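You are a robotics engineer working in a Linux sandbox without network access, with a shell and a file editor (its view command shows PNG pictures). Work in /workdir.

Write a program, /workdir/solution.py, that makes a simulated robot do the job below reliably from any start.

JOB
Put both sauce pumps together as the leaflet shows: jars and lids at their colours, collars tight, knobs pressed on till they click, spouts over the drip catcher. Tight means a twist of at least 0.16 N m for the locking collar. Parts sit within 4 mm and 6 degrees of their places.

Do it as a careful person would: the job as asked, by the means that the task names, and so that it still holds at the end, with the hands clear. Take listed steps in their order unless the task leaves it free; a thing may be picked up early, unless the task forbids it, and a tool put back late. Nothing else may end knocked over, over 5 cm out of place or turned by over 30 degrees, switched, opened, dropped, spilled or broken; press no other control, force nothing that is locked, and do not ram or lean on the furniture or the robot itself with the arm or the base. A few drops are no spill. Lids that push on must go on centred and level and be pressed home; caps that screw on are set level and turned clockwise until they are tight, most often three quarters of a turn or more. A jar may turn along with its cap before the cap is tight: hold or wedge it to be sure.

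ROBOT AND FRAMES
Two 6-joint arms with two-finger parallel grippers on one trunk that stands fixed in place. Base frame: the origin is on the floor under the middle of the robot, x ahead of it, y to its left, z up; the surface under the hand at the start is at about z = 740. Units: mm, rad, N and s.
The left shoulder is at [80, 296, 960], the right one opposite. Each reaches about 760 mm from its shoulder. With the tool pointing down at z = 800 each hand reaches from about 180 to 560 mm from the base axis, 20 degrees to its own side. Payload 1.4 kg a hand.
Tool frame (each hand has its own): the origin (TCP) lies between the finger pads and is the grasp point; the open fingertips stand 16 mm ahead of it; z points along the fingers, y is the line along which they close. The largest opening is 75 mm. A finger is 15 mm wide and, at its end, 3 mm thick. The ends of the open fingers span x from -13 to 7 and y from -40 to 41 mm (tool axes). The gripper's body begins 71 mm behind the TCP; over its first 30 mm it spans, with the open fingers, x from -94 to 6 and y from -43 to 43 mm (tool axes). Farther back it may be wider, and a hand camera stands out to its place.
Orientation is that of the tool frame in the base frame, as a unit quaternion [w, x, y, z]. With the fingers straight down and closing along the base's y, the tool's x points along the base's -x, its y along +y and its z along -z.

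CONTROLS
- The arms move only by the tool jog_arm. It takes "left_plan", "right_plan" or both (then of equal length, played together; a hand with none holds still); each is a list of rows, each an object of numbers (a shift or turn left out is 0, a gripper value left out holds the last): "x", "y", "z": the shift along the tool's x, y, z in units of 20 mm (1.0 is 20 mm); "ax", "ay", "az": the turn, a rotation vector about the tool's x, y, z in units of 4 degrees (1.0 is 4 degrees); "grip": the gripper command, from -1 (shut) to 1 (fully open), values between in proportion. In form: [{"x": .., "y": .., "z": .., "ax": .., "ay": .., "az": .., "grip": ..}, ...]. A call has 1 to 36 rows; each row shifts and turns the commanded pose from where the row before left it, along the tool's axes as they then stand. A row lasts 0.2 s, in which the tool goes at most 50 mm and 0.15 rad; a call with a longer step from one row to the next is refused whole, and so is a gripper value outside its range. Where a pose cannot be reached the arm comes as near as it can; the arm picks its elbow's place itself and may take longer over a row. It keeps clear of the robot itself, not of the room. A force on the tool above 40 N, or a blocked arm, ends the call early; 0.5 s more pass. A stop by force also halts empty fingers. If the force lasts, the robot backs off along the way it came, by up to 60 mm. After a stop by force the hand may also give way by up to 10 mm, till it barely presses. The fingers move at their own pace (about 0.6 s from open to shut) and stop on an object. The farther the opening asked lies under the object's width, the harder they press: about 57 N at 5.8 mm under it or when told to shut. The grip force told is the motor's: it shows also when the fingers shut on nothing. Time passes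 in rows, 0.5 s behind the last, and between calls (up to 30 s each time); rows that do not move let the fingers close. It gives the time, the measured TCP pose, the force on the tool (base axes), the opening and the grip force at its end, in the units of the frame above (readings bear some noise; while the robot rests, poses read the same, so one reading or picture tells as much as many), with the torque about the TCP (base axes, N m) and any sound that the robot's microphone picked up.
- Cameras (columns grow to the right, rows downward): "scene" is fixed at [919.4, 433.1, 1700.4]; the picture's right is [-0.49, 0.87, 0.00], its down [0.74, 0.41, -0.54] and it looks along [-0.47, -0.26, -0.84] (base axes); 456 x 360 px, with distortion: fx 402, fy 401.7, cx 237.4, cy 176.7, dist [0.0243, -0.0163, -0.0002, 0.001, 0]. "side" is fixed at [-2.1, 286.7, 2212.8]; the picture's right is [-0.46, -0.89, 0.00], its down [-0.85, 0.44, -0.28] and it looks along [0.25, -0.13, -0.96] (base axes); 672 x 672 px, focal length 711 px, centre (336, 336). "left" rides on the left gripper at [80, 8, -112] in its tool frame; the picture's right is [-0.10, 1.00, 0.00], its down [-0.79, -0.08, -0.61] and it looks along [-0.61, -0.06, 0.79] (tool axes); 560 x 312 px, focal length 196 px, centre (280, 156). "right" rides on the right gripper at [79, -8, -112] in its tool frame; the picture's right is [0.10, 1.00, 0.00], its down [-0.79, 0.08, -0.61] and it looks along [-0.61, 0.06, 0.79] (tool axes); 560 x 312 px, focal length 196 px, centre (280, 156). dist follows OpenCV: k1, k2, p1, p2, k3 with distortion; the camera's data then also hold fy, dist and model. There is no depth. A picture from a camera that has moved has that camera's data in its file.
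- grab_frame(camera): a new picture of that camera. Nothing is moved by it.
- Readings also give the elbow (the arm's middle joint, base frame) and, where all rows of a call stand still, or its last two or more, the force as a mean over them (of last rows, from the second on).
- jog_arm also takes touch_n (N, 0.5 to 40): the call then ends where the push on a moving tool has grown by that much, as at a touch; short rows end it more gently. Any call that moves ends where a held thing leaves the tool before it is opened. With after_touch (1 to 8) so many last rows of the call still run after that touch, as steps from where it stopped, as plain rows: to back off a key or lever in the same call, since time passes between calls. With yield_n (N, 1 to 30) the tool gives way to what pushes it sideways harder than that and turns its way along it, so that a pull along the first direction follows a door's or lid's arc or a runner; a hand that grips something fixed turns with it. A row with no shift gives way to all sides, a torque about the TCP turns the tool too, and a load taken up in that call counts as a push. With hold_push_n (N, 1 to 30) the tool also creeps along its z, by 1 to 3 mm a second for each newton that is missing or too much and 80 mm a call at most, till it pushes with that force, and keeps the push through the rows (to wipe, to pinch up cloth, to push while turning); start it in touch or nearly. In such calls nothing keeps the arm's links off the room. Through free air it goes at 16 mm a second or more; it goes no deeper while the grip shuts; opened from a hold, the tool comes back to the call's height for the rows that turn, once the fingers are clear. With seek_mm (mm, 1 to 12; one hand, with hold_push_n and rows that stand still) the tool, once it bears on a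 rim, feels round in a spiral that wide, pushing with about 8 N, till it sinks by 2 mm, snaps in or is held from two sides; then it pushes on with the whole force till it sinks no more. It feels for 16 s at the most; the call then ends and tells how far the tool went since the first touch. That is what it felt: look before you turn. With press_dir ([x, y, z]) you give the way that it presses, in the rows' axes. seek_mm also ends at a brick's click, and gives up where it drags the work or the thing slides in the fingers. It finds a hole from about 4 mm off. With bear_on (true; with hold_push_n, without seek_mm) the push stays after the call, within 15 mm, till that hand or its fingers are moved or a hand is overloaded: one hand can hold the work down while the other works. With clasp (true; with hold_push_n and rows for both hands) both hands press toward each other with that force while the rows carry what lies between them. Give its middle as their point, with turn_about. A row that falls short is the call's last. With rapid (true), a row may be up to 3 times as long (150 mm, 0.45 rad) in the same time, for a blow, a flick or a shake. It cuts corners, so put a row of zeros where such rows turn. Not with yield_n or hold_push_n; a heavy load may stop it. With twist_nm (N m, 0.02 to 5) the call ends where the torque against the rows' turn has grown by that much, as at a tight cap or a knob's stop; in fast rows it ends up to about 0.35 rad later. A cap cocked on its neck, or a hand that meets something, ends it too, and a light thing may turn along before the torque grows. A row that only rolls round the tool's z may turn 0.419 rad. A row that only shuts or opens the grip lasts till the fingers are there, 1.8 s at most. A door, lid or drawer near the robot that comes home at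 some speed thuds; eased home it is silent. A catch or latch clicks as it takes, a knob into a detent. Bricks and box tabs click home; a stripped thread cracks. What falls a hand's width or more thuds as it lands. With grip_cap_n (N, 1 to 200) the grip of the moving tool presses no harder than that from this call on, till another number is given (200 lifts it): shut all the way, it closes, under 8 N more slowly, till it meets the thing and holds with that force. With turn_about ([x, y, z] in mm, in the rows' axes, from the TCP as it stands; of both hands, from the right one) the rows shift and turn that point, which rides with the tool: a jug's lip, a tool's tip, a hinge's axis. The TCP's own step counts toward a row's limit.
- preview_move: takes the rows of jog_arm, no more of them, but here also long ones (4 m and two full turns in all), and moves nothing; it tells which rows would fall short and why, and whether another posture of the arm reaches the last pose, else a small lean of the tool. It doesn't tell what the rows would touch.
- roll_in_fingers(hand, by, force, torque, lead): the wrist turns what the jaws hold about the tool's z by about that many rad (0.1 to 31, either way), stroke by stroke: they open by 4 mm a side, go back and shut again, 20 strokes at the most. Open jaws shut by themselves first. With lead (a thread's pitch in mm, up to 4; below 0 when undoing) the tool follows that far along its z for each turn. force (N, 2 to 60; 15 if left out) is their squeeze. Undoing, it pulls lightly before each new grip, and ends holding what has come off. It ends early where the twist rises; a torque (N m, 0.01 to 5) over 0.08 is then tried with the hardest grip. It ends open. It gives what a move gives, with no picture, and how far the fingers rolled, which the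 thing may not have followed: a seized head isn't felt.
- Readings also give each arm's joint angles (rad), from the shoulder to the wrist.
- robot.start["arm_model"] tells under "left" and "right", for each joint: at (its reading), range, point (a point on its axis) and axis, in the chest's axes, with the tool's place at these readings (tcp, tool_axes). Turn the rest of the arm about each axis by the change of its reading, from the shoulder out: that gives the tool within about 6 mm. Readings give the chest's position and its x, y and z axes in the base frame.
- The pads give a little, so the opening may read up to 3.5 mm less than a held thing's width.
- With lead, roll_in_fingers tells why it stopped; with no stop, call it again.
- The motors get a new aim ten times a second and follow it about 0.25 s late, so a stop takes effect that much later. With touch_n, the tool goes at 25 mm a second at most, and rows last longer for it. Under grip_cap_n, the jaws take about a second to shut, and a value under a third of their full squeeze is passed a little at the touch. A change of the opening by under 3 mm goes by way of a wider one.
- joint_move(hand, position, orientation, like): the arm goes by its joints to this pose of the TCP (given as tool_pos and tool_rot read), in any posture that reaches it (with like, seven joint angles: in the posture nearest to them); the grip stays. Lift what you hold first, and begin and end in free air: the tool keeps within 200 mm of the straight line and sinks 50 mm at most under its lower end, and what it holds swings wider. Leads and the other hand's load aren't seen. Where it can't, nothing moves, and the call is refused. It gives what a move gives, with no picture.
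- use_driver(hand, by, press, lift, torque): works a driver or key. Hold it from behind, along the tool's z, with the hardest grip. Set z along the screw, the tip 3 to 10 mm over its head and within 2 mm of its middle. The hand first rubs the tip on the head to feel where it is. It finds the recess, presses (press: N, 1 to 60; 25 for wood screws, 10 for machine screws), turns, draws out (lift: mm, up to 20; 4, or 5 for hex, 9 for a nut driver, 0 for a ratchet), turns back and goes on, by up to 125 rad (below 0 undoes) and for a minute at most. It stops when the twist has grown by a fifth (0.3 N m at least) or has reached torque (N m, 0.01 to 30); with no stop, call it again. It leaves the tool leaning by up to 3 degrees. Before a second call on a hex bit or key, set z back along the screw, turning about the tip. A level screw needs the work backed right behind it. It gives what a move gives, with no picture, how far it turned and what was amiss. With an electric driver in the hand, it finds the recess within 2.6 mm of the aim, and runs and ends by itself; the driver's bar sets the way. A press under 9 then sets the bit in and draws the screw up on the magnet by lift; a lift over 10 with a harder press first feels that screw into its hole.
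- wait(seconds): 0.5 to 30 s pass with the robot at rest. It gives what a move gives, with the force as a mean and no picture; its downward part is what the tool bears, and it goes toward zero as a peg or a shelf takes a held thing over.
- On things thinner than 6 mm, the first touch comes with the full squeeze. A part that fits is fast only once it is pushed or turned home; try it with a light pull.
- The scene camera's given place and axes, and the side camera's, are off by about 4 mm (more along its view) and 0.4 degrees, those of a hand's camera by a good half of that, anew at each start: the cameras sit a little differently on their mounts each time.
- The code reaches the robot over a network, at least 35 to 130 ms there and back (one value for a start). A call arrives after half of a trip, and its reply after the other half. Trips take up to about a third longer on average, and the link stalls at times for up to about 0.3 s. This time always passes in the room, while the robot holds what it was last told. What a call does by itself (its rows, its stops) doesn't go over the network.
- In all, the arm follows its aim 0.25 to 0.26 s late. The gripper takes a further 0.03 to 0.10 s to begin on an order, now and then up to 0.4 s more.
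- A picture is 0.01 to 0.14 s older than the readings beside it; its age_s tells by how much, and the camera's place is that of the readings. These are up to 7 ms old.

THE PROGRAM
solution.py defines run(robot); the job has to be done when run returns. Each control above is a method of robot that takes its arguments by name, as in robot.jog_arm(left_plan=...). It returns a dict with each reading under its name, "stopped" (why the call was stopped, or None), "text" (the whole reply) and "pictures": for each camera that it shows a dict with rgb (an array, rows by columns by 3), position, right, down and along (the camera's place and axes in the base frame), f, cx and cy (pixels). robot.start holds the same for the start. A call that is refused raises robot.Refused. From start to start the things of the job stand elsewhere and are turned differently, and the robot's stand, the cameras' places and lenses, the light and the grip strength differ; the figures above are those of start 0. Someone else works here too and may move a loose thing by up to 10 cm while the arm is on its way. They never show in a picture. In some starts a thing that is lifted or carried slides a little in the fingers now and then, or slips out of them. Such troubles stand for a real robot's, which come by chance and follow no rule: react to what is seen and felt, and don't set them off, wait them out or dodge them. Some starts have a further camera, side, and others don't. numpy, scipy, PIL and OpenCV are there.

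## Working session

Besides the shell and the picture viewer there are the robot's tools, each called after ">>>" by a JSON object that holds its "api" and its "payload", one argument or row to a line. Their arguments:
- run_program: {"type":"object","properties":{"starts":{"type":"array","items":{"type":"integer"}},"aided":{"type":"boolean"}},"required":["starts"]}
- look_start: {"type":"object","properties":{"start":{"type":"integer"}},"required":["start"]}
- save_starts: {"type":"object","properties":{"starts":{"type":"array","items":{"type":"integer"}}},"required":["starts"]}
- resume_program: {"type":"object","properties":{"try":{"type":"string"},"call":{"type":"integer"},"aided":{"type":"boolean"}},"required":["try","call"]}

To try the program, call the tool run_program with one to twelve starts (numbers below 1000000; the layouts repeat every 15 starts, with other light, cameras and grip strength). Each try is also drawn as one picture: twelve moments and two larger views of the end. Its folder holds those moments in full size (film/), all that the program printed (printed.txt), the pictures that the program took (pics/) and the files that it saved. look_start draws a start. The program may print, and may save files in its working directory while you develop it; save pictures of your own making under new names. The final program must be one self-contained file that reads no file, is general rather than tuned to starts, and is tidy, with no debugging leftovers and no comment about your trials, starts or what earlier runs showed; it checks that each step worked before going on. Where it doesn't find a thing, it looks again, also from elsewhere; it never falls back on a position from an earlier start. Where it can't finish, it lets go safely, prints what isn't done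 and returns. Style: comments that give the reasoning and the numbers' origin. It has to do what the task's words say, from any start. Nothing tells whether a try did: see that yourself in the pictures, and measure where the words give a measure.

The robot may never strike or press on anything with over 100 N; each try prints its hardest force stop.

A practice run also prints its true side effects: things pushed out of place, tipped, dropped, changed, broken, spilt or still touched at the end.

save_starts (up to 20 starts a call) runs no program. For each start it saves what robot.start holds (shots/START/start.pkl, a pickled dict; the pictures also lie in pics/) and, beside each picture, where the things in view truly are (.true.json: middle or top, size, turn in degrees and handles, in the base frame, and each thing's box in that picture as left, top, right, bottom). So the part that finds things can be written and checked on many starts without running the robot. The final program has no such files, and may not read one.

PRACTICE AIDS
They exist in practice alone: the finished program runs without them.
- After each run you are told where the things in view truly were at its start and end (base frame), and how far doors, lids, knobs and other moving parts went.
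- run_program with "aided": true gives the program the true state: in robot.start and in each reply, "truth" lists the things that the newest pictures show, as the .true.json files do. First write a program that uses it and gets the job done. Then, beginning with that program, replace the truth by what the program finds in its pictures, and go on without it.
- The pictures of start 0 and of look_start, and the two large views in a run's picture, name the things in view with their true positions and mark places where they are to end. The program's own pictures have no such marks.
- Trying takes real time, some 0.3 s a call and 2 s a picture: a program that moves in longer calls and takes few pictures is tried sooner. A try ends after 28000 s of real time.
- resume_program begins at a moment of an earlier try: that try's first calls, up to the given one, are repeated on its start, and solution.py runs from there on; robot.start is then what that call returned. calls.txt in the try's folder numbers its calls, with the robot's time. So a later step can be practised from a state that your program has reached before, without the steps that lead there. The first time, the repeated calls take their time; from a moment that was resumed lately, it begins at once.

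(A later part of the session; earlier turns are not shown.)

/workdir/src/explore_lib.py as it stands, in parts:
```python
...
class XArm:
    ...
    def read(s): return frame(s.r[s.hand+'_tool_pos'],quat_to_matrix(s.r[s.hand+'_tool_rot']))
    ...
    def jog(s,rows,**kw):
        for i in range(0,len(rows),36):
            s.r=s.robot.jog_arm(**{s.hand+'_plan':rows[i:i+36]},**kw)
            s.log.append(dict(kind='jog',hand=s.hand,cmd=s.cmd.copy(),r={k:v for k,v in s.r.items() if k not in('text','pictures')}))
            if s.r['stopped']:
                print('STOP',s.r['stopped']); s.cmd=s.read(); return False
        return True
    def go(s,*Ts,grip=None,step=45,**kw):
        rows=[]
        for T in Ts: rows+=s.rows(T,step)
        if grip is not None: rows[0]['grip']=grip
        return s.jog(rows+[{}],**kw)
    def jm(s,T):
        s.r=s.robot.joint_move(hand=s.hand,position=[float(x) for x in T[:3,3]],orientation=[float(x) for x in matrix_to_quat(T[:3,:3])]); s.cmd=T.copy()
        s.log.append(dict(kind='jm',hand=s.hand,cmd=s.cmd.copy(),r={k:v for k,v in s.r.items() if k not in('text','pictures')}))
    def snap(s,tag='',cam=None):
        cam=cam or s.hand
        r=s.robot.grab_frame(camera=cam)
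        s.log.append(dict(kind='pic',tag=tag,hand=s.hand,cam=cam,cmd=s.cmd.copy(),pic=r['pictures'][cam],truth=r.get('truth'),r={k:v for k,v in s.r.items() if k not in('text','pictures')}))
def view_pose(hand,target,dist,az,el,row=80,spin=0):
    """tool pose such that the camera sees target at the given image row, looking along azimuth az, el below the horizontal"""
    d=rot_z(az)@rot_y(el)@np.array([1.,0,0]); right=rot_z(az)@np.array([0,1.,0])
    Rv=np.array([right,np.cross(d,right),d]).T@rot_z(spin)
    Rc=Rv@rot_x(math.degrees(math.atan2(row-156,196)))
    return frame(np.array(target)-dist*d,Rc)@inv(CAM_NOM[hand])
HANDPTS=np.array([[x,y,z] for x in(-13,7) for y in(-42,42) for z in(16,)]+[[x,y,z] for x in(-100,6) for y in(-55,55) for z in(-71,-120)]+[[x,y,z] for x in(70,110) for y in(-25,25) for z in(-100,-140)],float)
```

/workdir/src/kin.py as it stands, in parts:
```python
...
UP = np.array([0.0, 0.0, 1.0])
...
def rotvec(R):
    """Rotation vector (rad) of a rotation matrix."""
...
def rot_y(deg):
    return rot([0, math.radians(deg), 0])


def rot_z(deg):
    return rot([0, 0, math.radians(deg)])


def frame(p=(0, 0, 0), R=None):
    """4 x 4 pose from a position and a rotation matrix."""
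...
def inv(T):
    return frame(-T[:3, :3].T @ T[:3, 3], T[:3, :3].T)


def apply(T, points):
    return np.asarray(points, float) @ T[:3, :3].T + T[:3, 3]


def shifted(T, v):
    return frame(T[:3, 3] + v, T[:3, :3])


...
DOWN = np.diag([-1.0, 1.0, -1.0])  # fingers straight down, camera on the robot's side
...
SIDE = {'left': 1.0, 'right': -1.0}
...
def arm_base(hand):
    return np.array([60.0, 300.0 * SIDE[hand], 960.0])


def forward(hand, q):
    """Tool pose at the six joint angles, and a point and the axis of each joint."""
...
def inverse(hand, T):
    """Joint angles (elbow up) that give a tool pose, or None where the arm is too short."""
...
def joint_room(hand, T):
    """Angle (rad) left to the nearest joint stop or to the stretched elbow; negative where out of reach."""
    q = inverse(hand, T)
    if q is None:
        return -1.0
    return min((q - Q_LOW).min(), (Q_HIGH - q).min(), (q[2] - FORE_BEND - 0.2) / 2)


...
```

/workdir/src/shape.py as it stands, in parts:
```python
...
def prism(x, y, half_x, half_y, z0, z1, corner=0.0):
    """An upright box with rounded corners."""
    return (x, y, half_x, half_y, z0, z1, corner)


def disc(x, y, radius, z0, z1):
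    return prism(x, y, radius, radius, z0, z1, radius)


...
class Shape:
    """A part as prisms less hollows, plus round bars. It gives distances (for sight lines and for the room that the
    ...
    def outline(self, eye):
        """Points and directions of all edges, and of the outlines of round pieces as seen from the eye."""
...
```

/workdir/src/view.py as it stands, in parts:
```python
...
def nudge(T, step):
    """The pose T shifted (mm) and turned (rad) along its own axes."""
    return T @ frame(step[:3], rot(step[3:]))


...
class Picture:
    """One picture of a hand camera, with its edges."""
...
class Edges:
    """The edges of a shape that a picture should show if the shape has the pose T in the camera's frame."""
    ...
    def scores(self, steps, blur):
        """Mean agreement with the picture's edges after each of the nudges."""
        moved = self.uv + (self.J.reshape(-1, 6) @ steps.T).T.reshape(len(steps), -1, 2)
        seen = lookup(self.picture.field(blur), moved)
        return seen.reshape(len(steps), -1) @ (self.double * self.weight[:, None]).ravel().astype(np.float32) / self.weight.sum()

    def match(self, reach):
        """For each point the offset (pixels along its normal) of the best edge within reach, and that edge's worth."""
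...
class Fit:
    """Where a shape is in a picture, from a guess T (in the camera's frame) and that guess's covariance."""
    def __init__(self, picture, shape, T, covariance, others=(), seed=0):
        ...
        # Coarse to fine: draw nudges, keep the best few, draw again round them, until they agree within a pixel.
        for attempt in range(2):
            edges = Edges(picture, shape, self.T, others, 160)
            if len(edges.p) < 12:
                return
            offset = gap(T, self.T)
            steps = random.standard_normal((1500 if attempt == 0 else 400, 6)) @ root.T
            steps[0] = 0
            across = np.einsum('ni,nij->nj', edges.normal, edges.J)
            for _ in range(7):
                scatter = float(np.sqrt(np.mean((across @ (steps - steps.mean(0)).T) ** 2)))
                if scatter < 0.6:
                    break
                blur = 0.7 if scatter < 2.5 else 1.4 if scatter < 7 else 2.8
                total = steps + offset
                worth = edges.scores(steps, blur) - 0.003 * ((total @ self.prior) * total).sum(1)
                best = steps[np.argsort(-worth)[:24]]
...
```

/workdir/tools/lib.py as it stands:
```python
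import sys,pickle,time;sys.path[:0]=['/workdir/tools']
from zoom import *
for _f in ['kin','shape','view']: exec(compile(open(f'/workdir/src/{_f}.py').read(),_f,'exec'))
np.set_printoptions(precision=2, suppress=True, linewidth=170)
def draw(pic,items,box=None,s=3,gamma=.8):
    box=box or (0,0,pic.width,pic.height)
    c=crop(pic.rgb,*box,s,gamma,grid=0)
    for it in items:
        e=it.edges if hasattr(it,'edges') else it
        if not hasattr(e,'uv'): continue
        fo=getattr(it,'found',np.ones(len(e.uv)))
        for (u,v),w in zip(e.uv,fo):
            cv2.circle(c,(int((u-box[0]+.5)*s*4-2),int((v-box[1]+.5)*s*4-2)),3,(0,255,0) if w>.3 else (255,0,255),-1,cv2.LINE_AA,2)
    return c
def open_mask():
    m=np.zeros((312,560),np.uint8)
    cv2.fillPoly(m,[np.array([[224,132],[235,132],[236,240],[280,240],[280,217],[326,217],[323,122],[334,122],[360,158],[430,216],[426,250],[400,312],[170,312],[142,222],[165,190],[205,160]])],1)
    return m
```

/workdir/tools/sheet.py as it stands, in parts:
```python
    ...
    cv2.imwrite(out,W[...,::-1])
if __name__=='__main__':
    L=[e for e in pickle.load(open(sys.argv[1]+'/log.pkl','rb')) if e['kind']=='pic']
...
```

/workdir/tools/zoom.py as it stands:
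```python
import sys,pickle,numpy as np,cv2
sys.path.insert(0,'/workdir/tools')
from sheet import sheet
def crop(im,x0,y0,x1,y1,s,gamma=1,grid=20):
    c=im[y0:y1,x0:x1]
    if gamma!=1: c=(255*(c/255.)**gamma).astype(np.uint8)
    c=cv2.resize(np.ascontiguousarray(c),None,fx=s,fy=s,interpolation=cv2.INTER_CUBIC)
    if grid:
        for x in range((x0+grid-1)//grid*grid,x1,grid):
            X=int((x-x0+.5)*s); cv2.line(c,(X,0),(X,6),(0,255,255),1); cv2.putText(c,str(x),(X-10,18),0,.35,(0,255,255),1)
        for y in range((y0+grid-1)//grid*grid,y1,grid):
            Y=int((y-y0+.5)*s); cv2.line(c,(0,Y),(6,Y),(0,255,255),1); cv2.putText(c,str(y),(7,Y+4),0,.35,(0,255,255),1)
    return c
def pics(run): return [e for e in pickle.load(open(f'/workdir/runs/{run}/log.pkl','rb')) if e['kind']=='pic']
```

View /workdir/view/a.png

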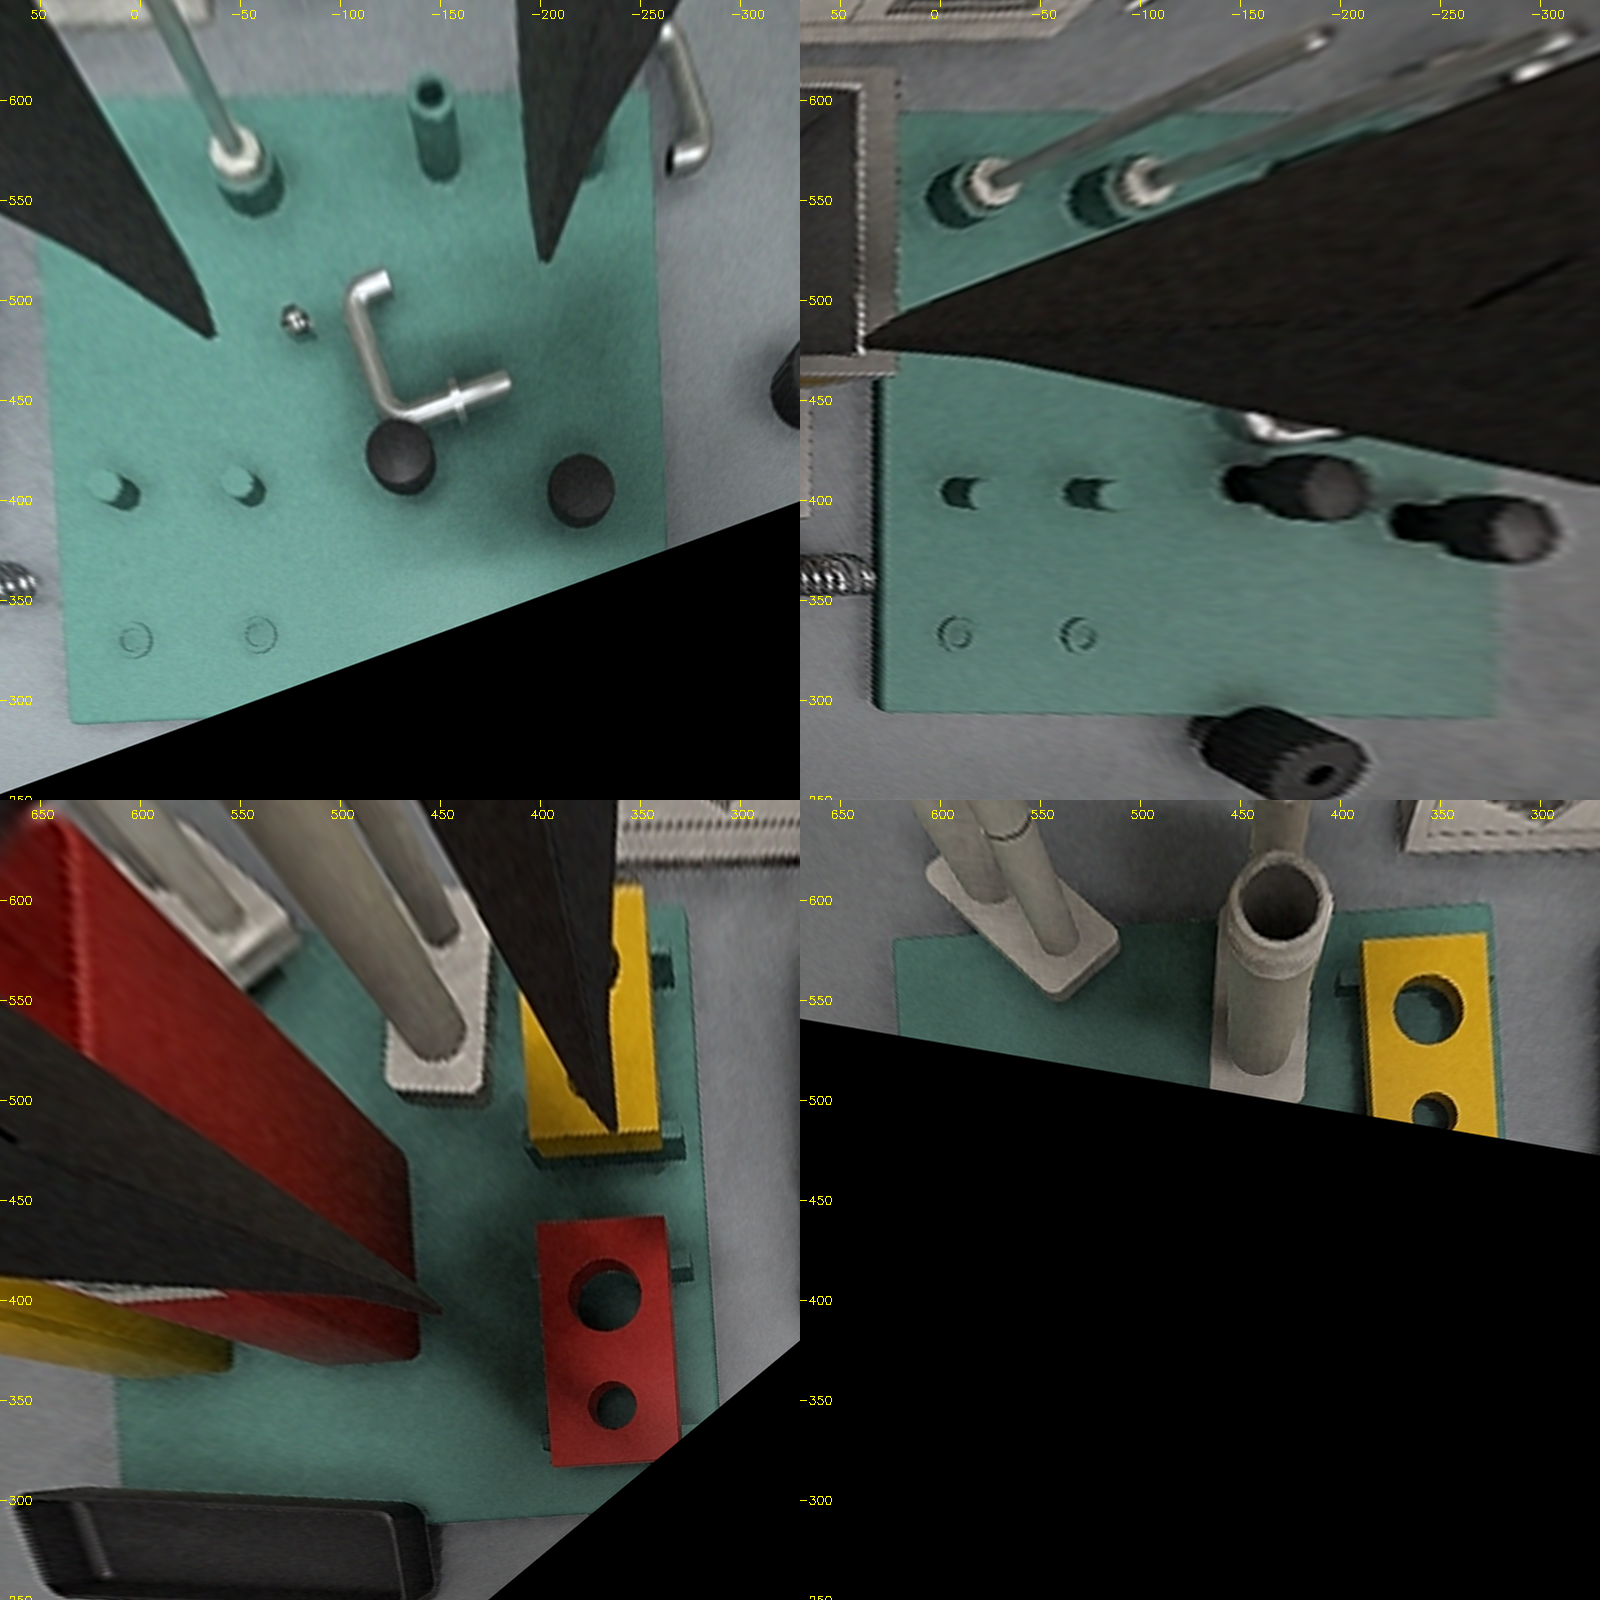

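```bash
cd /workdir; cat > src/x2.py <<'EOF'
def run(robot):
    log=[]; A={h:XArm(robot,h,log) for h in SIDE}
    truth=robot.start['truth']; rng=np.random.default_rng(1)
    def get(n,i=0): return np.array([t for t in truth if t['name']==n][i]['centre'])
    px=get('pump plunger'); mat=np.array([px[0]-105,px[1]-120,748]); st=get('pump stand')
    def ok(h,T,zmin):
        P=apply(T,HANDPTS)
        return joint_room(h,T)>0.04 and P[:,2].min()>zmin and P[:,0].max()<px[0]+50
    def visit(h,tag,T,zmin):
        a=A[h]; via=[]
        for X in (a.cmd,T):
            lo=apply(X,HANDPTS)[:,2].min(); via.append(shifted(X,UP*max(0,875-lo)))
        q0,q1=inverse(h,via[0]),inverse(h,via[1])
        if q0 is None or q1 is None: return False
        n=int(np.abs(q1-q0).max()/.3)+1
        mid=[forward(h,q0+(q1-q0)*k/n)[0] for k in range(n+1)]
        if min(apply(X,HANDPTS)[:,2].min() for X in mid)<862 or max(apply(X,HANDPTS)[:,0].max() for X in mid)>px[0]+60: return False
        a.go(*mid,T); a.snap(tag); return True
    def some(h,tag,target,n,d,el,zmin):
        for k in range(n):
            for tries in range(3000):
                az0=math.degrees(math.atan2(*(np.array(target)-arm_base(h))[1::-1]))
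                T=view_pose(h,target,rng.uniform(*d),az0+rng.uniform(-110,110),rng.uniform(*el),rng.uniform(70,110),rng.uniform(-25,25))
                if ok(h,T,zmin) and visit(h,tag,T,zmin): break
    for h in SIDE: A[h].jm(A[h].read())
    t0=time.time(); print(t0)
    try:
        A['right'].go(frame([250,-450,960],DOWN))
        some('left','stand',st,16,(200,330),(50,90),865)
        some('left','lmat',mat+[0,580,30],12,(220,330),(50,90),870)
        some('left','mat',mat+[-30,60,0],5,(250,330),(45,80),865)
        # small moves: backlash
        a=A['left']; T=frame(st+[-70,30,130],rot_y(-10)@DOWN); visit('left','small',T,0)
        for d in [(0,6,0),(0,12,0),(0,6,0),(0,0,0),(0,-6,0),(0,0,0),(8,0,0),(16,0,0),(8,0,0),(0,0,0),(0,0,-10),(0,0,-20),(0,0,-10),(0,0,0)]:
            a.go(shifted(T,d)); a.snap('small')
        for g in (4,8,4,0,-4,0):
            a.go(T@frame(R=rot_z(g))); a.snap('small')
        for g in (0.6,0.2,-.2,-.6,-1,1):
            a.jog([{'grip':g},{},{}]); a.snap('grip')
        A['left'].go(frame([250,450,960],DOWN))
        some('right','mat',mat,18,(200,330),(50,90),855)
        some('right','stand',st+[0,-50,0],5,(280,380),(40,80),865)
        for n in ('pump spring','pump spout'):
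            for i in (0,1): some('right',n,get(n,i),2,(150,185),(55,85),800)
        a=A['right']; T=frame(mat+[-70,0,130],DOWN); visit('right','small',T,0)
        for g in (0.6,0.2,-.2,-.6,-1,1):
            a.jog([{'grip':g},{},{}]); a.snap('grip')
        # look at the other hand
        A['right'].go(frame([330,-130,930],DOWN))
        l=A['left']; l.go(frame([300,200,960],DOWN))
        Tv=view_pose('left',[330,-130,990],250,-90,25,80)
        print('view',joint_room('left',Tv),Tv[:3,3])
        l.jm(Tv); 
        for g in (0,45,90,-45,-90):
            A['right'].go(frame([330,-130,930],rot_z(g)@DOWN)) if g!=-45 else A['right'].go(frame([330,-130,930],DOWN),frame([330,-130,930],rot_z(g)@DOWN))
            l.r=A['right'].r; l.snap('other')
        A['right'].go(frame([280,-400,930],DOWN))
        l.jm(frame([300,200,960],DOWN))
        # the stand
        yaw=[t for t in truth if t['name']=='pump stand'][0]['yaw']
        S=frame([st[0],st[1],740],rot_z(yaw)); G=frame(apply(S,[0,10,44]),rot_z(yaw+90)@DOWN)
        l.go(shifted(G,UP*60)); l.snap('pre'); r=robot.wait(seconds=1); print(r['left_contact_force'])
        l.go(G,step=20,touch_n=12); l.snap('at'); print(l.r['left_tool_pos'],G[:3,3])
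        l.jog([{'grip':-1},{},{}]); print(l.r['left_grip_width'],l.r['left_grip_force'])
        l.go(shifted(l.cmd,UP*40),step=10); r=robot.wait(seconds=1); print(r['left_contact_force'],r['left_torque'],r['left_tool_pos']); l.snap('up')
        l.go(shifted(l.cmd,[-70,0,0]),step=15); r=robot.wait(seconds=1); print(r['left_contact_force'],r['left_torque'],r['left_tool_pos']); l.snap('up')
        l.go(shifted(l.cmd,UP*-42),step=10); l.jog([{'grip':1},{},{}]); l.go(shifted(l.cmd,UP*100))
    finally:
        pickle.dump(log,open('log.pkl','wb')); print(time.time())
EOF
cat src/kin.py src/explore_lib.py src/x2.py > solution.py
```

```text
(no output)
```

>>> {"api": "run_program", "payload": {
  "starts": [6,7,10],
  "aided": true
}}

```text
start 6: the program ran to its end; ended at 324 s after 226 calls; force stops 0; side effects: none; picture: runs/004_start6/film.png
truly, at the start (base frame, mm): pump stand middle [402.0, 169.0, 766.0], turned -90.0 degrees; drip catcher middle [261.0, 534.0, 757.0], turned -95.0 degrees; red sauce jar middle [358.0, 491.0, 790.0], turned -95.0 degrees; pump body middle [486.0, 604.0, 800.0], turned -23.0 degrees; red jar lid middle [291.0, 371.0, 764.0], turned -95.0 degrees; valve ball middle [491.0, -247.0, 755.0], turned -66.0 degrees; pump spring middle [451.0, -105.0, 770.0], turned 59.0 degrees; pump plunger middle [500.0, -5.0, 792.0], turned -90.0 degrees; pump spout middle [561.0, -181.0, 752.0], turned -167.0 degrees; yellow sauce jar middle [365.0, 583.0, 790.0], turned -95.0 degrees; pump body middle [497.0, 485.0, 800.0], turned 167.0 degrees; yellow jar lid middle [434.0, 360.0, 764.0], turned -95.0 degrees; valve ball middle [426.0, -11.0, 755.0], turned -84.0 degrees; pump spring middle [212.0, -165.0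, 762.0], turned -80.0 degrees; pump plunger middle [500.0, -75.0, 792.0], turned -90.0 degrees; pump spout middle [406.0, -314.0, 748.0], turned -55.0 degrees
truly, at the end (base frame, mm): pump stand middle [328.0, 178.0, 766.0], turned -91.0 degrees; drip catcher middle [261.0, 534.0, 757.0], turned -95.0 degrees; red sauce jar middle [358.0, 491.0, 790.0], turned -95.0 degrees; pump body middle [486.0, 604.0, 800.0], turned -23.0 degrees; red jar lid middle [291.0, 371.0, 764.0], turned -95.0 degrees; pump spring middle [451.0, -105.0, 770.0], turned 59.0 degrees; pump plunger middle [500.0, -5.0, 792.0], turned -90.0 degrees; pump spout middle [561.0, -181.0, 752.0], turned -167.0 degrees; yellow sauce jar middle [365.0, 583.0, 790.0], turned -95.0 degrees; pump body middle [497.0, 485.0, 800.0], turned 167.0 degrees; yellow jar lid middle [434.0, 360.0, 764.0], turned -95.0 degrees; valve ball middle [426.0, -11.0, 755.0], turned -84.0 degrees; pump spring middle [212.0, -165.0, 762.0], turned -80.0 degrees; pump plunger middle [500.0, -75.0, 792.0], turned -90.0 degrees; pump spout middle [406.0, -314.0, 748.0], turned -55.0 degrees; locking collar middle [290.0, -155.0, 757.0], turned -90.0 degrees
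1798047031.8331668
view 0.4366910226435635 [ 329.93  -40.59 1081.71]
[-3.6, 1.5, 1.3]
[412.8, 166.4, 789.7] [412. 169. 784.]
44.1 58.7
[-3.0, 0.8, -14.1] [-0.07, 0.07, 0.0] [407.8, 170.5, 792.6]
[3.6, -1.5, -15.7] [-0.05, 0.22, 0.04] [338.7, 173.9, 794.8]
1798047308.549285

start 7: the program ran to its end; ended at 331 s after 222 calls; force stops 0; side effects: none; picture: runs/004_start7/film.png
truly, at the start (base frame, mm): pump stand middle [437.0, 67.0, 766.0], turned -93.0 degrees; drip catcher middle [256.0, 412.0, 757.0], turned -103.0 degrees; red sauce jar middle [384.0, 382.0, 790.0], turned -93.0 degrees; pump body middle [506.0, 412.0, 800.0], turned -170.0 degrees; red jar lid middle [321.0, 260.0, 764.0], turned -93.0 degrees; valve ball middle [502.0, -63.0, 747.0], turned 16.0 degrees; pump spring middle [230.0, -296.0, 762.0], turned 163.0 degrees; pump plunger middle [500.0, -105.0, 792.0], turned -90.0 degrees; pump spout middle [557.0, -296.0, 756.0], turned -69.0 degrees; yellow sauce jar middle [423.0, 547.0, 782.0], turned 95.0 degrees; pump body middle [596.0, 355.0, 792.0], turned -152.0 degrees; yellow jar lid middle [464.0, 253.0, 764.0], turned -93.0 degrees; valve ball middle [486.0, -415.0, 747.0], turned -9.0 degrees; pump spring middle [268.0, -410.0, 750.0], turned -4.0 degrees; pump plunger middle [500.0, -175.0, 792.0], turned -90.0 degrees; pump spout middle [616.0, -403.0, 748.0], turned -115.0 degrees
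truly, at the end (base frame, mm): pump stand middle [380.0, 71.0, 766.0], turned -90.0 degrees; drip catcher middle [256.0, 412.0, 757.0], turned -103.0 degrees; red sauce jar middle [384.0, 382.0, 790.0], turned -93.0 degrees; pump body middle [506.0, 412.0, 800.0], turned -170.0 degrees; red jar lid middle [321.0, 260.0, 764.0], turned -93.0 degrees; valve ball middle [502.0, -63.0, 747.0], turned 16.0 degrees; pump spring middle [230.0, -296.0, 762.0], turned 163.0 degrees; pump plunger middle [500.0, -105.0, 792.0], turned -90.0 degrees; pump spout middle [557.0, -296.0, 756.0], turned -69.0 degrees; yellow sauce jar middle [423.0, 547.0, 782.0], turned 95.0 degrees; pump body middle [596.0, 355.0, 792.0], turned -152.0 degrees; yellow jar lid middle [464.0, 253.0, 764.0], turned -93.0 degrees; valve ball middle [486.0, -415.0, 747.0], turned -9.0 degrees; pump spring middle [268.0, -410.0, 750.0], turned -4.0 degrees; pump plunger middle [500.0, -175.0, 792.0], turned -90.0 degrees; pump spout middle [616.0, -403.0, 748.0], turned -115.0 degrees
1798047029.9568038
view 0.4366910226435635 [ 329.93  -40.59 1081.71]
[-4.3, 2.0, -0.9]
[449.9, 65.7, 793.2] [446.99  66.48 784.  ]
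44.0 55.1
[-8.5, 4.9, -11.7] [-0.38, -0.15, -0.07] [446.3, 65.6, 795.7]
[6.1, -2.1, -11.9] [-0.4, 0.21, 0.27] [390.3, 64.0, 794.6]
1798047309.814455

start 10: the program ran to its end; ended at 339 s after 230 calls; force stops 0; side effects: none; picture: runs/004_start10/film.png
truly, at the start (base frame, mm): pump stand middle [497.0, 76.0, 766.0], turned -90.0 degrees; drip catcher middle [298.0, 396.0, 757.0], turned -94.0 degrees; red sauce jar middle [400.0, 371.0, 790.0], turned 94.0 degrees; pump body middle [662.0, 373.0, 792.0], turned -134.0 degrees; red jar lid middle [370.0, 245.0, 764.0], turned -90.0 degrees; valve ball middle [337.0, -259.0, 755.0], turned 154.0 degrees; pump spring middle [419.0, -147.0, 770.0], turned -91.0 degrees; pump plunger middle [555.0, -102.0, 792.0], turned -90.0 degrees; pump spout middle [504.0, -276.0, 756.0], turned -72.0 degrees; yellow sauce jar middle [534.0, 554.0, 782.0], turned -103.0 degrees; pump body middle [539.0, 370.0, 800.0], turned -90.0 degrees; yellow jar lid middle [513.0, 245.0, 764.0], turned -90.0 degrees; valve ball middle [523.0, -219.0, 755.0], turned -137.0 degrees; pump spring middle [358.0, 117.0, 762.0], turned -3.0 degrees; pump plunger middle [555.0, -172.0, 792.0], turned -90.0 degrees; pump spout middle [472.0, -463.0, 748.0], turned -7.0 degrees
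truly, at the end (base frame, mm): pump stand middle [449.0, 89.0, 766.0], turned -90.0 degrees; drip catcher middle [298.0, 396.0, 757.0], turned -94.0 degrees; red sauce jar middle [400.0, 371.0, 790.0], turned 94.0 degrees; pump body middle [662.0, 373.0, 792.0], turned -134.0 degrees; red jar lid middle [370.0, 245.0, 764.0], turned -90.0 degrees; valve ball middle [337.0, -259.0, 755.0], turned 154.0 degrees; pump spring middle [419.0, -147.0, 770.0], turned -91.0 degrees; pump plunger middle [555.0, -102.0, 792.0], turned -90.0 degrees; pump spout middle [504.0, -276.0, 756.0], turned -72.0 degrees; yellow sauce jar middle [534.0, 554.0, 782.0], turned -103.0 degrees; pump body middle [539.0, 370.0, 800.0], turned -90.0 degrees; yellow jar lid middle [513.0, 245.0, 764.0], turned -90.0 degrees; valve ball middle [523.0, -219.0, 755.0], turned -137.0 degrees; pump spring middle [345.0, 117.0, 762.0], turned -7.0 degrees; pump plunger middle [555.0, -172.0, 792.0], turned -90.0 degrees; pump spout middle [472.0, -463.0, 748.0], turned -7.0 degrees
1798047034.0146132
view 0.4366910226435635 [ 329.93  -40.59 1081.71]
[1.4, 0.6, 1.1]
[490.7, 84.9, 799.1] [507.  76. 784.]
44.2 51.7
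[-6.5, 3.3, -11.1] [-0.18, -0.03, -0.08] [488.1, 82.7, 803.4]
[7.7, -1.8, -10.8] [-0.13, -0.18, -0.01] [439.5, 88.2, 800.0]
1798047322.709227
```

```bash
cd /workdir
cd tools; cat > dims.py <<'EOF'
from lib import *
def spout_path(d):
    R1,R2=d['sp_R1'],d['sp_R2']; top=d['sp_top']; L=d['sp_L']; top2=d['sp_top2']
    pts=[(0,0,d['sp_f1']+d['sp_r'])]
    pts+=[(0,-R1+R1*math.cos(a),top-R1+R1*math.sin(a)) for a in np.linspace(0,math.pi/2,7)]
    pts+=[(0,-L+R2-R2*math.sin(a),top2-R2+R2*math.cos(a)) for a in np.linspace(0,math.pi/2,6)]
    return pts
SH=dict(
stand=lambda d:Shape([prism(0,(93.5+d['s_yb'])/2,95,(93.5-d['s_yb'])/2,0,52),prism(0,(-93.5+d['s_yb'])/2,95,(93.5+d['s_yb'])/2,0,d['s_zt'])],[prism(s*d['s_px'],d['s_py'],d['s_hx'],d['s_hy'],d['s_zf'],52) for s in(-1,1)]+[prism(0,d['s_ry'],d['s_rhx'],d['s_rhy'],d['s_zr'],d['s_zt'])],
  lines=[((s*a,d['s_yb'],z0),(s*b,d['s_yb'],z1)) for s in(-1,1) for a,b,z0,z1 in((d['s_m0'],d['s_m1'],d['s_mz0'],d['s_mz0']),(d['s_m0'],d['s_m1'],d['s_mz1'],d['s_mz1']),(d['s_m0'],d['s_m0'],d['s_mz0'],d['s_mz1']),(d['s_m1'],d['s_m1'],d['s_mz0'],d['s_mz1']))],step=3.1),
jar=lambda d:Shape([prism(0,0,d['j_hx'],d['j_hy'],0,85,d['j_r'])],[prism(0,0,d['j_hx']-d['j_w'],d['j_hy']-d['j_w'],d['j_f'],85,d['j_ri'])],step=2.6),
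lid=lambda d:Shape([prism(0,0,d['l_hx'],d['l_hy'],9-d['l_t'],9)],[disc(0,d['l_y1'],d['l_r1'],9-d['l_t'],9),disc(0,d['l_y2'],d['l_r2'],9-d['l_t'],9)],step=2.1),
body=lambda d:Shape([prism(0,0,d['b_hx'],d['b_hy'],0,d['b_t'],d['b_c']),disc(0,d['b_y1'],d['b_r1'],d['b_t'],d['b_zt']),disc(0,d['b_y1'],d['b_rt'],d['b_zt'],104),disc(0,d['b_y2'],d['b_r2'],d['b_t'],d['b_z2'])],[disc(0,d['b_y1'],d['b_i1'],10,104),disc(0,d['b_y2'],d['b_i2'],60,d['b_z2'])],step=2.1),
catcher=lambda d:Shape([prism(0,0,d['c_hx'],d['c_hy'],0,18,d['c_r'])],[prism(0,0,d['c_hx']-d['c_w'],d['c_hy']-d['c_w'],d['c_f'],18,d['c_ri'])],step=2.6),
rmat=lambda d:Shape([prism(0,0,d['m_hx'],d['m_hy'],0,8)]+[disc(x,105,d['m_pr'],8,d['m_pz']) for x in(-120,-50)]+[disc(d[k],d['m_sy'],d['m_sr'],8,d['m_sz']) for k in('m_sx0','m_sx1')]+[disc(d[k],d['m_ty'],d['m_tr'],8,d['m_tz']) for k in('m_tx0','m_tx1')]+[disc(d[k],d['m_by'],d['m_br'],8,d['m_bz']) for k in('m_bx0','m_bx1')],
  [disc(d[k],d['m_ty'],d['m_ti'],10,d['m_tz']) for k in('m_tx0','m_tx1')]+[disc(x,105,d['m_pi'],8,d['m_pz']) for x in(-120,-50)],step=4.1),
lmat=lambda d:Shape([prism(0,0,d['n_hx'],d['n_hy'],0,8)]+[prism(d['n_x'],y+s*d['n_s'],d['n_l'],d['n_w'],8,d['n_z']) for y in(d['n_y'],d['n_y']+143) for s in(-1,1)],step=4.1),
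plunger=lambda d:Shape([disc(0,0,10.5,0,d['p_z1']),disc(0,0,d['p_r2'],d['p_z1'],d['p_z2']),disc(0,0,d['p_r'],d['p_z2'],d['p_z3'])],step=2.1),
ball=lambda d:Shape([],bars=[((0,0,7),(0,0,7),d['ball_r'])]),
spout=lambda d:Shape([disc(0,0,d['sp_rs'],0,d['sp_f0']),disc(0,0,d['sp_rf'],d['sp_f0'],d['sp_f1']),disc(0,0,d['sp_r'],d['sp_f1'],d['sp_f1']+d['sp_r']),disc(0,-d['sp_L'],d['sp_r'],d['sp_zn'],d['sp_top2']-d['sp_R2'])],bars=[(a,b,d['sp_r']) for a,b in zip(spout_path(d),spout_path(d)[1:])],step=1.6),
collar=lambda d:Shape([disc(0,0,d['co_r'],0,d['co_h'])],[disc(0,0,d['co_i'],d['co_h']-3,d['co_h'])],step=1.6),
knob=lambda d:Shape([disc(0,0,d['k_rs'],0,d['k_z0']),disc(0,0,d['k_r'],d['k_z0'],d['k_z1'])],step=1.6),
)
D0=dict(s_yb=-30,s_zt=12,s_px=50,s_py=32,s_hx=29,s_hy=54,s_zf=6,s_ry=-61,s_rhx=83,s_rhy=27.5,s_zr=5,s_m0=20,s_m1=80,s_mz0=30,s_mz1=46,
j_hx=27,j_hy=52,j_r=6,j_w=2.5,j_f=3,j_ri=3.5,l_hx=28,l_hy=53,l_t=5,l_y1=22,l_r1=16.5,l_y2=-26,l_r2=10.5,
b_hx=23,b_hy=48,b_t=5,b_c=5,b_y1=22,b_r1=14.5,b_zt=92,b_rt=15.3,b_y2=-26,b_r2=9,b_z2=96,b_i1=11.5,b_i2=6,
c_hx=80,c_hy=25,c_r=6,c_w=2.2,c_f=2.5,c_ri=4,
m_hx=150,m_hy=150,m_pr=14.5,m_pz=18,m_pi=11.3,m_sx0=-116,m_sx1=-54,m_sy=-42,m_sr=7,m_sz=20,m_tx0=35,m_tx1=110,m_ty=118,m_tr=10,m_tz=32,m_ti=6.5,m_bx0=-118,m_bx1=-56,m_by=-112,m_br=8,m_bz=9,
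n_hx=150,n_hy=150,n_x=110,n_y=-75,n_s=41,n_l=36,n_w=3,n_z=20,p_z1=10,p_r2=8,p_z2=14,p_r=4,p_z3=89,ball_r=7,
sp_rs=5.5,sp_f0=24,sp_f1=28,sp_rf=9,sp_r=5.5,sp_L=65.5,sp_zn=44,sp_top=62.5,sp_top2=62.5,sp_R1=13,sp_R2=8,co_r=20,co_h=18,co_i=5.5,k_rs=9,k_z0=14,k_r=16,k_z1=23)
PRE=dict(stand='s_',jar='j_',lid='l_',body='b_',catcher='c_',rmat='m_',lmat='n_',plunger='p_',ball='ball_',spout='sp_',collar='co_',knob='k_')
def adj(T):
    R,p=T[:3,:3],T[:3,3]; K=np.array([[0,-p[2],p[1]],[p[2],0,-p[0]],[-p[1],p[0],0]])
    return np.block([[R,K@R],[np.zeros((3,3)),R]])
def truth_objs(truth):
    O=[]; g=lambda n:[t for t in truth if n in t['name']]
    for k,n,h in [('stand','stand',26),('jar','sauce jar',42.5),('lid','lid',4.5),('body','body',52),('catcher','catcher',9),('plunger','plunger',44.5),('ball','ball',7)]:
        for t in g(n):
            if t['tilt']==0 or k=='ball': O.append(dict(k=k,T=frame(np.array([*t['centre'][:2],t['foot_top_z'][0] if t['tilt']==0 else 740]),rot_z(t['yaw'])),s=[.4,.4,.3,.002,.002,.006]))
    p=sorted(g('plunger'),key=lambda t:-t['centre'][1]); T=frame([*p[0]['centre'][:2],740],rot_z(p[0]['yaw']))@frame([120,-105,0]); O.append(dict(k='rmat',T=T,s=[1,1,.2,.001,.001,.006]))
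    r=g('red jar lid')[0]; O.append(dict(k='lmat',T=frame([*r['centre'][:2],740],rot_z(r['yaw']))@frame([-110,75,0]),s=[5,5,.2,.001,.001,.006]))
    return O
EOF
cat > bun0.py <<'EOF'
from dims import *
shapes={k:f(D0) for k,f in SH.items()}
m=open_mask()>0; m=m|m[:,::-1]
out={}
for run in ['003_start0','004_start6','004_start7','004_start10']:
    L=pics(run); O=truth_objs(L[0]['truth']); res=[]
    for i,e in enumerate(L):
        if e['tag'] in('pre','at','up','other','leaf') or e['r'][e['hand']+'_grip_width']<70: continue
        p=Picture(e['pic'],m); C=p.read.copy(); P=np.diag([9,9,9,.045,.045,.045])**2
        cand=[]
        for o in O:
            if o['k'] in('stand','rmat','lid','jar','lmat'):
                T=inv(C)@o['T']; A=adj(inv(T))
                f=Fit(p,shapes[o['k']],T,A@P@A.T,[(shapes[u['k']],inv(C)@u['T']) for u in O if u is not o and u['k'] in('jar','stand','body')])
                if f.count>60: cand.append((f.score,o['T']@inv(f.T),o['k']))
        best=None
        for sc,Cc,k in cand:
            tot=0;n=0
            for o in O:
                ed=Edges(p,shapes[o['k']],inv(Cc)@o['T'],most=200)
                if len(ed.p)>10: tot+=ed.scores(np.zeros((1,6)),1.4)[0]*ed.weight.sum();n+=ed.weight.sum()
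            if best is None or tot/n>best[0]: best=(tot/n,Cc,k,sc)
        if best:
            res.append((i,best[1],best[0]))
            print(run,i,e['tag'],e['hand'],best[2],round(best[0],2),round(best[3],2),best[1][:3,3]-C[:3,3],np.degrees(rotvec(best[1][:3,:3]@C[:3,:3].T))) if i%8==0 else None
    out[run]=res
pickle.dump(out,open('/workdir/view/cams0.pkl','wb'))
EOF
export OMP_NUM_THREADS=1; time python3 bun0.py
```

```text
003_start0 0 stand left stand 0.41 0.76 [-6.49 -0.76  2.93] [ 1.21 -0.36  0.49]
003_start0 8 lid left lid 0.44 0.53 [ 0.2  -3.43  7.05] [-1.01  0.58  0.52]
003_start0 24 plunger right stand 0.35 0.66 [-0.76  4.74 -0.41] [-1.31  0.93 -2.98]
004_start6 0 stand left stand 0.47 0.63 [-0.7   9.48  2.14] [-0.93  1.4  -1.17]
004_start6 8 stand left lid 0.42 0.67 [ 1.73  7.76 -1.25] [ 0.1   1.74 -1.41]
004_start6 16 lmat left lid 0.4 0.71 [ 4.55 -2.81  0.7 ] [-1.24  1.01 -1.77]
004_start6 24 lmat left lid 0.44 0.77 [-1.63  1.63 -0.27] [-0.7  -0.07 -2.  ]
004_start6 32 mat left rmat 0.25 0.46 [ 1.69 -1.25 -1.55] [ 0.77  0.75 -1.01]
004_start6 40 small left lid 0.37 0.7 [0.82 6.71 0.03] [-0.25  0.7  -2.12]
004_start6 48 small left lid 0.4 0.7 [ 1.25  7.59 -1.19] [-0.17  0.62 -1.78]
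004_start6 64 mat right lid 0.31 0.64 [1.07 2.24 6.87] [-2.52  3.28 -1.85]
004_start6 72 mat right rmat 0.33 0.43 [5.68 0.87 4.22] [-2.43  2.7  -1.17]
004_start6 80 stand right lid 0.4 0.67 [ 1.39 -6.75  3.71] [-3.93  1.66 -2.22]
004_start6 88 pump spout right rmat 0.49 0.49 [-4.62 -5.12 14.86] [ 1.41  3.17 -0.57]
004_start7 0 stand left stand 0.46 0.58 [ 3.4   4.6  -0.53] [1.58 1.17 0.52]
004_start7 8 stand left stand 0.34 0.7 [ 1.92 -0.26  3.  ] [2.   0.58 0.63]
004_start7 16 lmat left stand 0.37 0.57 [2.03 1.73 5.31] [-0.18  0.86  0.7 ]
004_start7 24 lmat left lid 0.38 0.65 [ 1.33 -0.51  0.85] [-0.76  0.95  0.73]
004_start7 32 mat left stand 0.36 0.5 [ 9.97  3.93 -0.38] [2.62 0.96 0.81]
004_start7 40 small left lid 0.38 0.62 [ 3.79  5.08 -1.76] [1.66 0.1  0.43]
004_start7 48 small left lid 0.39 0.65 [ 4.3   6.84 -0.35] [1.35 0.11 0.77]
004_start7 64 mat right rmat 0.31 0.35 [-5.63 -7.82  4.34] [ 0.11  1.03 -0.72]
004_start7 72 mat right rmat 0.29 0.35 [ 0.79 -7.63  2.98] [-0.2   0.99 -1.27]
004_start7 80 stand right lid 0.38 0.61 [-2.58  1.73 -3.33] [-0.98  0.72 -1.22]
004_start10 0 stand left lid 0.45 0.47 [ 1.46 -0.58  4.52] [-0.39 -0.15 -0.67]
004_start10 8 stand left lid 0.48 0.5 [ 0.68 -1.32  1.2 ] [-0.35 -0.04 -0.94]
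004_start10 16 lmat left lid 0.5 0.67 [ 3.29 -6.09  1.99] [ 0.12  0.45 -1.29]
004_start10 24 lmat left stand 0.36 0.63 [-0.8   4.41 -1.42] [-0.94 -1.05 -1.53]
004_start10 32 mat left stand 0.26 0.65 [1.48 5.97 6.64] [-1.26  0.97 -2.29]
004_start10 40 small left lid 0.34 0.66 [  1.78 -11.78   5.47] [ 0.69  0.9  -0.5 ]
004_start10 48 small left lid 0.4 0.65 [-1.48  2.16 -2.04] [-0.61 -0.56 -1.08]
004_start10 64 mat right rmat 0.29 0.39 [2.84 3.03 4.92] [-2.36  1.38  0.39]
004_start10 72 mat right rmat 0.22 0.38 [ -9.3  -14.24   1.23] [ 0.6   0.26 -1.07]
004_start10 80 stand right lid 0.39 0.66 [-0.78  1.82 -2.32] [-1.51  1.32 -0.46]
004_start10 88 pump spout right rmat 0.29 0.41 [ 0.37 -2.61  5.26] [-0.73  2.15  0.34]
real	1m11.849s
user	1m12.025s
sys	0m1.251s
```

```bash
cd /workdir/tools; cat > bun1.py <<'EOF'
from dims import *
import os
m=open_mask()>0; m=m|m[:,::-1]
def load_state():
    if os.path.exists('/workdir/view/state.pkl'): return pickle.load(open('/workdir/view/state.pkl','rb'))
    c=pickle.load(open('/workdir/view/cams0.pkl','rb'))
    return dict(D=dict(D0),runs={r:dict(cams={i:C for i,C,s in c[r] if s>.2},O=[dict(o,T0=o['T'].copy()) for o in truth_objs(pics(r)[0]['truth'])]) for r in c})
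def save_state(S): pickle.dump(S,open('/workdir/view/state.pkl','wb'))
PICS={}
def getpics(run):
    if run not in PICS: PICS[run]=pics(run)
    return PICS[run]
def iterate(S,reach,kinds=None,fixcam=False):
    D=S['D']; K=list(D); shapes={k:f(D) for k,f in SH.items()}
    eps=1e-3; dsh={k:[(K.index(n),SH[k](dict(D,**{n:D[n]+eps}))) for n in K if n.startswith(PRE[k])] for k in SH}
    nv=len(K); idx={}
    for r,R in S['runs'].items():
        for j,o in enumerate(R['O']): idx[r,'o',j]=nv; nv+=6
        for i in R['cams']: idx[r,'c',i]=nv; nv+=6
    H=np.zeros((nv,nv)); g=np.zeros(nv); stat={}
    for r,R in S['runs'].items():
        L=getpics(r); O=R['O']
        for i,C in R['cams'].items():
            p=Picture(L[i]['pic'],m); Ci=inv(C); sc=[0,1e-9]
            for j,o in enumerate(O):
                if kinds and o['k'] not in kinds: continue
                T=Ci@o['T']; sh=shapes[o['k']]; mid=apply(T,sh.middle)
                if mid[2]<20 or (np.linalg.norm(mid)>(330 if sh.radius<60 else 600)): continue
                e=Edges(p,sh,T,[(shapes[u['k']],Ci@u['T']) for u in O if u is not o and u['k'] in('jar','stand','body','lid','catcher','rmat')],400)
                if len(e.p)<12: continue
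                off,worth=e.match(reach); A=np.einsum('ni,nij->nj',e.normal,e.J)
                w=e.weight*worth/(1+(off/(.4*reach))**2)**2
                eye=inv(T)[:3,3]; base=sh.outline(eye)[0]; cols=[]; ii=[]
                for k,s2 in dsh[o['k']]:
                    p2=s2.outline(eye)[0]
                    if p2.shape==base.shape: cols.append((A[:,:3]*(p2-base)[e.index]).sum(1)/eps); ii.append(k)
                Jf=np.column_stack([A,-A@adj(inv(T))]+cols); ids=list(range(idx[r,'o',j],idx[r,'o',j]+6))+list(range(idx[r,'c',i],idx[r,'c',i]+6))+ii
                H[np.ix_(ids,ids)]+=(Jf.T*w)@Jf; g[ids]+=(Jf.T*w)@off
                fo=(e.weight*worth*np.exp(-.5*(off/.8)**2)).sum(); st=stat.setdefault(o['k'],[0,0]); st[0]+=fo; st[1]+=e.weight.sum(); sc[0]+=fo; sc[1]+=e.weight.sum()
            R.setdefault('score',{})[i]=sc[0]/sc[1]
            a=idx[r,'c',i]; H[a:a+6,a:a+6]+=np.diag(1/np.array([5,5,5,.03,.03,.03])**2)*(1e8 if fixcam else 1)
        for j,o in enumerate(O):
            a=idx[r,'o',j]; W=np.diag(1/np.array(o['s'])**2)*10; H[a:a+6,a:a+6]+=W; g[a:a+6]-=W@gap(o['T0'],o['T'])
    H[np.arange(len(K)),np.arange(len(K))]+=1
    x=np.linalg.solve(H,g)*1.3
    for k,n in enumerate(K): D[n]+=float(np.clip(x[k],-1.5,1.5))
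    for r,R in S['runs'].items():
        for j,o in enumerate(R['O']): o['T']=nudge(o['T'],x[idx[r,'o',j]:][:6])
        for i in R['cams']: R['cams'][i]=nudge(R['cams'][i],x[idx[r,'c',i]:][:6])
    print(reach,{k:round(float(a/b),2) for k,(a,b) in stat.items()},flush=True)
def show(D): print(' '.join(f'{k}={v:.1f}' for k,v in D.items()))
if __name__=='__main__':
    S=load_state()
    for reach in eval(sys.argv[1]): iterate(S,reach); save_state(S)
    show(S['D'])
    for r,R in S['runs'].items(): print(r,[(i,round(float(s),2)) for i,s in R['score'].items() if s<.45])
EOF
export OMP_NUM_THREADS=1; time python3 bun1.py "[5,4,4,3,3,2,2]"
```

```text
5 {'stand': 0.45, 'jar': 0.4, 'lid': 0.54, 'body': 0.28, 'plunger': 0.27, 'rmat': 0.27, 'lmat': 0.3, 'ball': 0.19, 'catcher': 0.39}
4 {'stand': 0.54, 'jar': 0.53, 'lid': 0.65, 'body': 0.51, 'plunger': 0.37, 'rmat': 0.34, 'lmat': 0.36, 'ball': 0.27, 'catcher': 0.57}
4 {'stand': 0.58, 'jar': 0.55, 'lid': 0.77, 'body': 0.58, 'plunger': 0.45, 'rmat': 0.38, 'lmat': 0.39, 'ball': 0.29, 'catcher': 0.61}
3 {'stand': 0.61, 'jar': 0.55, 'lid': 0.85, 'body': 0.61, 'plunger': 0.55, 'rmat': 0.42, 'lmat': 0.46, 'ball': 0.33, 'catcher': 0.63}
3 {'stand': 0.61, 'jar': 0.52, 'lid': 0.88, 'body': 0.62, 'plunger': 0.61, 'rmat': 0.46, 'lmat': 0.43, 'ball': 0.34, 'catcher': 0.63}
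2 {'stand': 0.63, 'jar': 0.52, 'lid': 0.88, 'body': 0.63, 'plunger': 0.64, 'rmat': 0.48, 'lmat': 0.48, 'ball': 0.36, 'catcher': 0.64}
2 {'stand': 0.63, 'jar': 0.53, 'lid': 0.88, 'body': 0.63, 'plunger': 0.65, 'rmat': 0.49, 'lmat': 0.48, 'ball': 0.36, 'catcher': 0.63}
s_yb=-30.4 s_zt=12.7 s_px=50.3 s_py=31.3 s_hx=28.4 s_hy=53.4 s_zf=9.2 s_ry=-61.1 s_rhx=82.7 s_rhy=27.3 s_zr=7.1 s_m0=20.6 s_m1=80.1 s_mz0=32.7 s_mz1=47.3 j_hx=24.2 j_hy=50.2 j_r=0.2 j_w=0.1 j_f=-0.0 j_ri=6.6 l_hx=28.0 l_hy=53.0 l_t=0.0 l_y1=20.2 l_r1=15.6 l_y2=-27.9 l_r2=10.0 b_hx=23.0 b_hy=47.9 b_t=7.2 b_c=7.8 b_y1=19.9 b_r1=14.8 b_zt=90.5 b_rt=14.6 b_y2=-28.1 b_r2=9.4 b_z2=92.4 b_i1=10.4 b_i2=5.6 c_hx=78.6 c_hy=24.1 c_r=6.3 c_w=0.1 c_f=3.0 c_ri=6.0 m_hx=151.1 m_hy=150.2 m_pr=13.3 m_pz=19.4 m_pi=12.5 m_sx0=-117.4 m_sx1=-56.9 m_sy=-40.3 m_sr=6.8 m_sz=19.3 m_tx0=42.9 m_tx1=114.5 m_ty=116.1 m_tr=9.5 m_tz=33.5 m_ti=6.1 m_bx0=-117.2 m_bx1=-56.3 m_by=-111.2 m_br=8.8 m_bz=7.6 n_hx=148.6 n_hy=149.2 n_x=104.5 n_y=-74.9 n_s=42.0 n_l=36.1 n_w=3.5 n_z=18.5 p_z1=15.8 p_r2=10.5 p_z2=16.1 p_r=4.8 p_z3=88.9 ball_r=5.8 sp_rs=5.5 sp_f0=24.0 sp_f1=28.0 sp_rf=9.0 sp_r=5.5 sp_L=65.5 sp_zn=44.0 sp_top=62.5 sp_top2=62.5 sp_R1=13.0 sp_R2=8.0 co_r=20.0 co_h=18.0 co_i=5.5 k_rs=9.0 k_z0=14.0 k_r=16.0 k_z1=23.0
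003_start0 [(1, 0.44), (14, 0.38)]
004_start6 []
004_start7 [(29, 0.26), (61, 0.39), (62, 0.41), (67, 0.43), (72, 0.44), (77, 0.41), (84, 0.43)]
004_start10 [(62, 0.36), (68, 0.43)]
real	1m30.290s
user	1m28.253s
sys	0m1.993s
```

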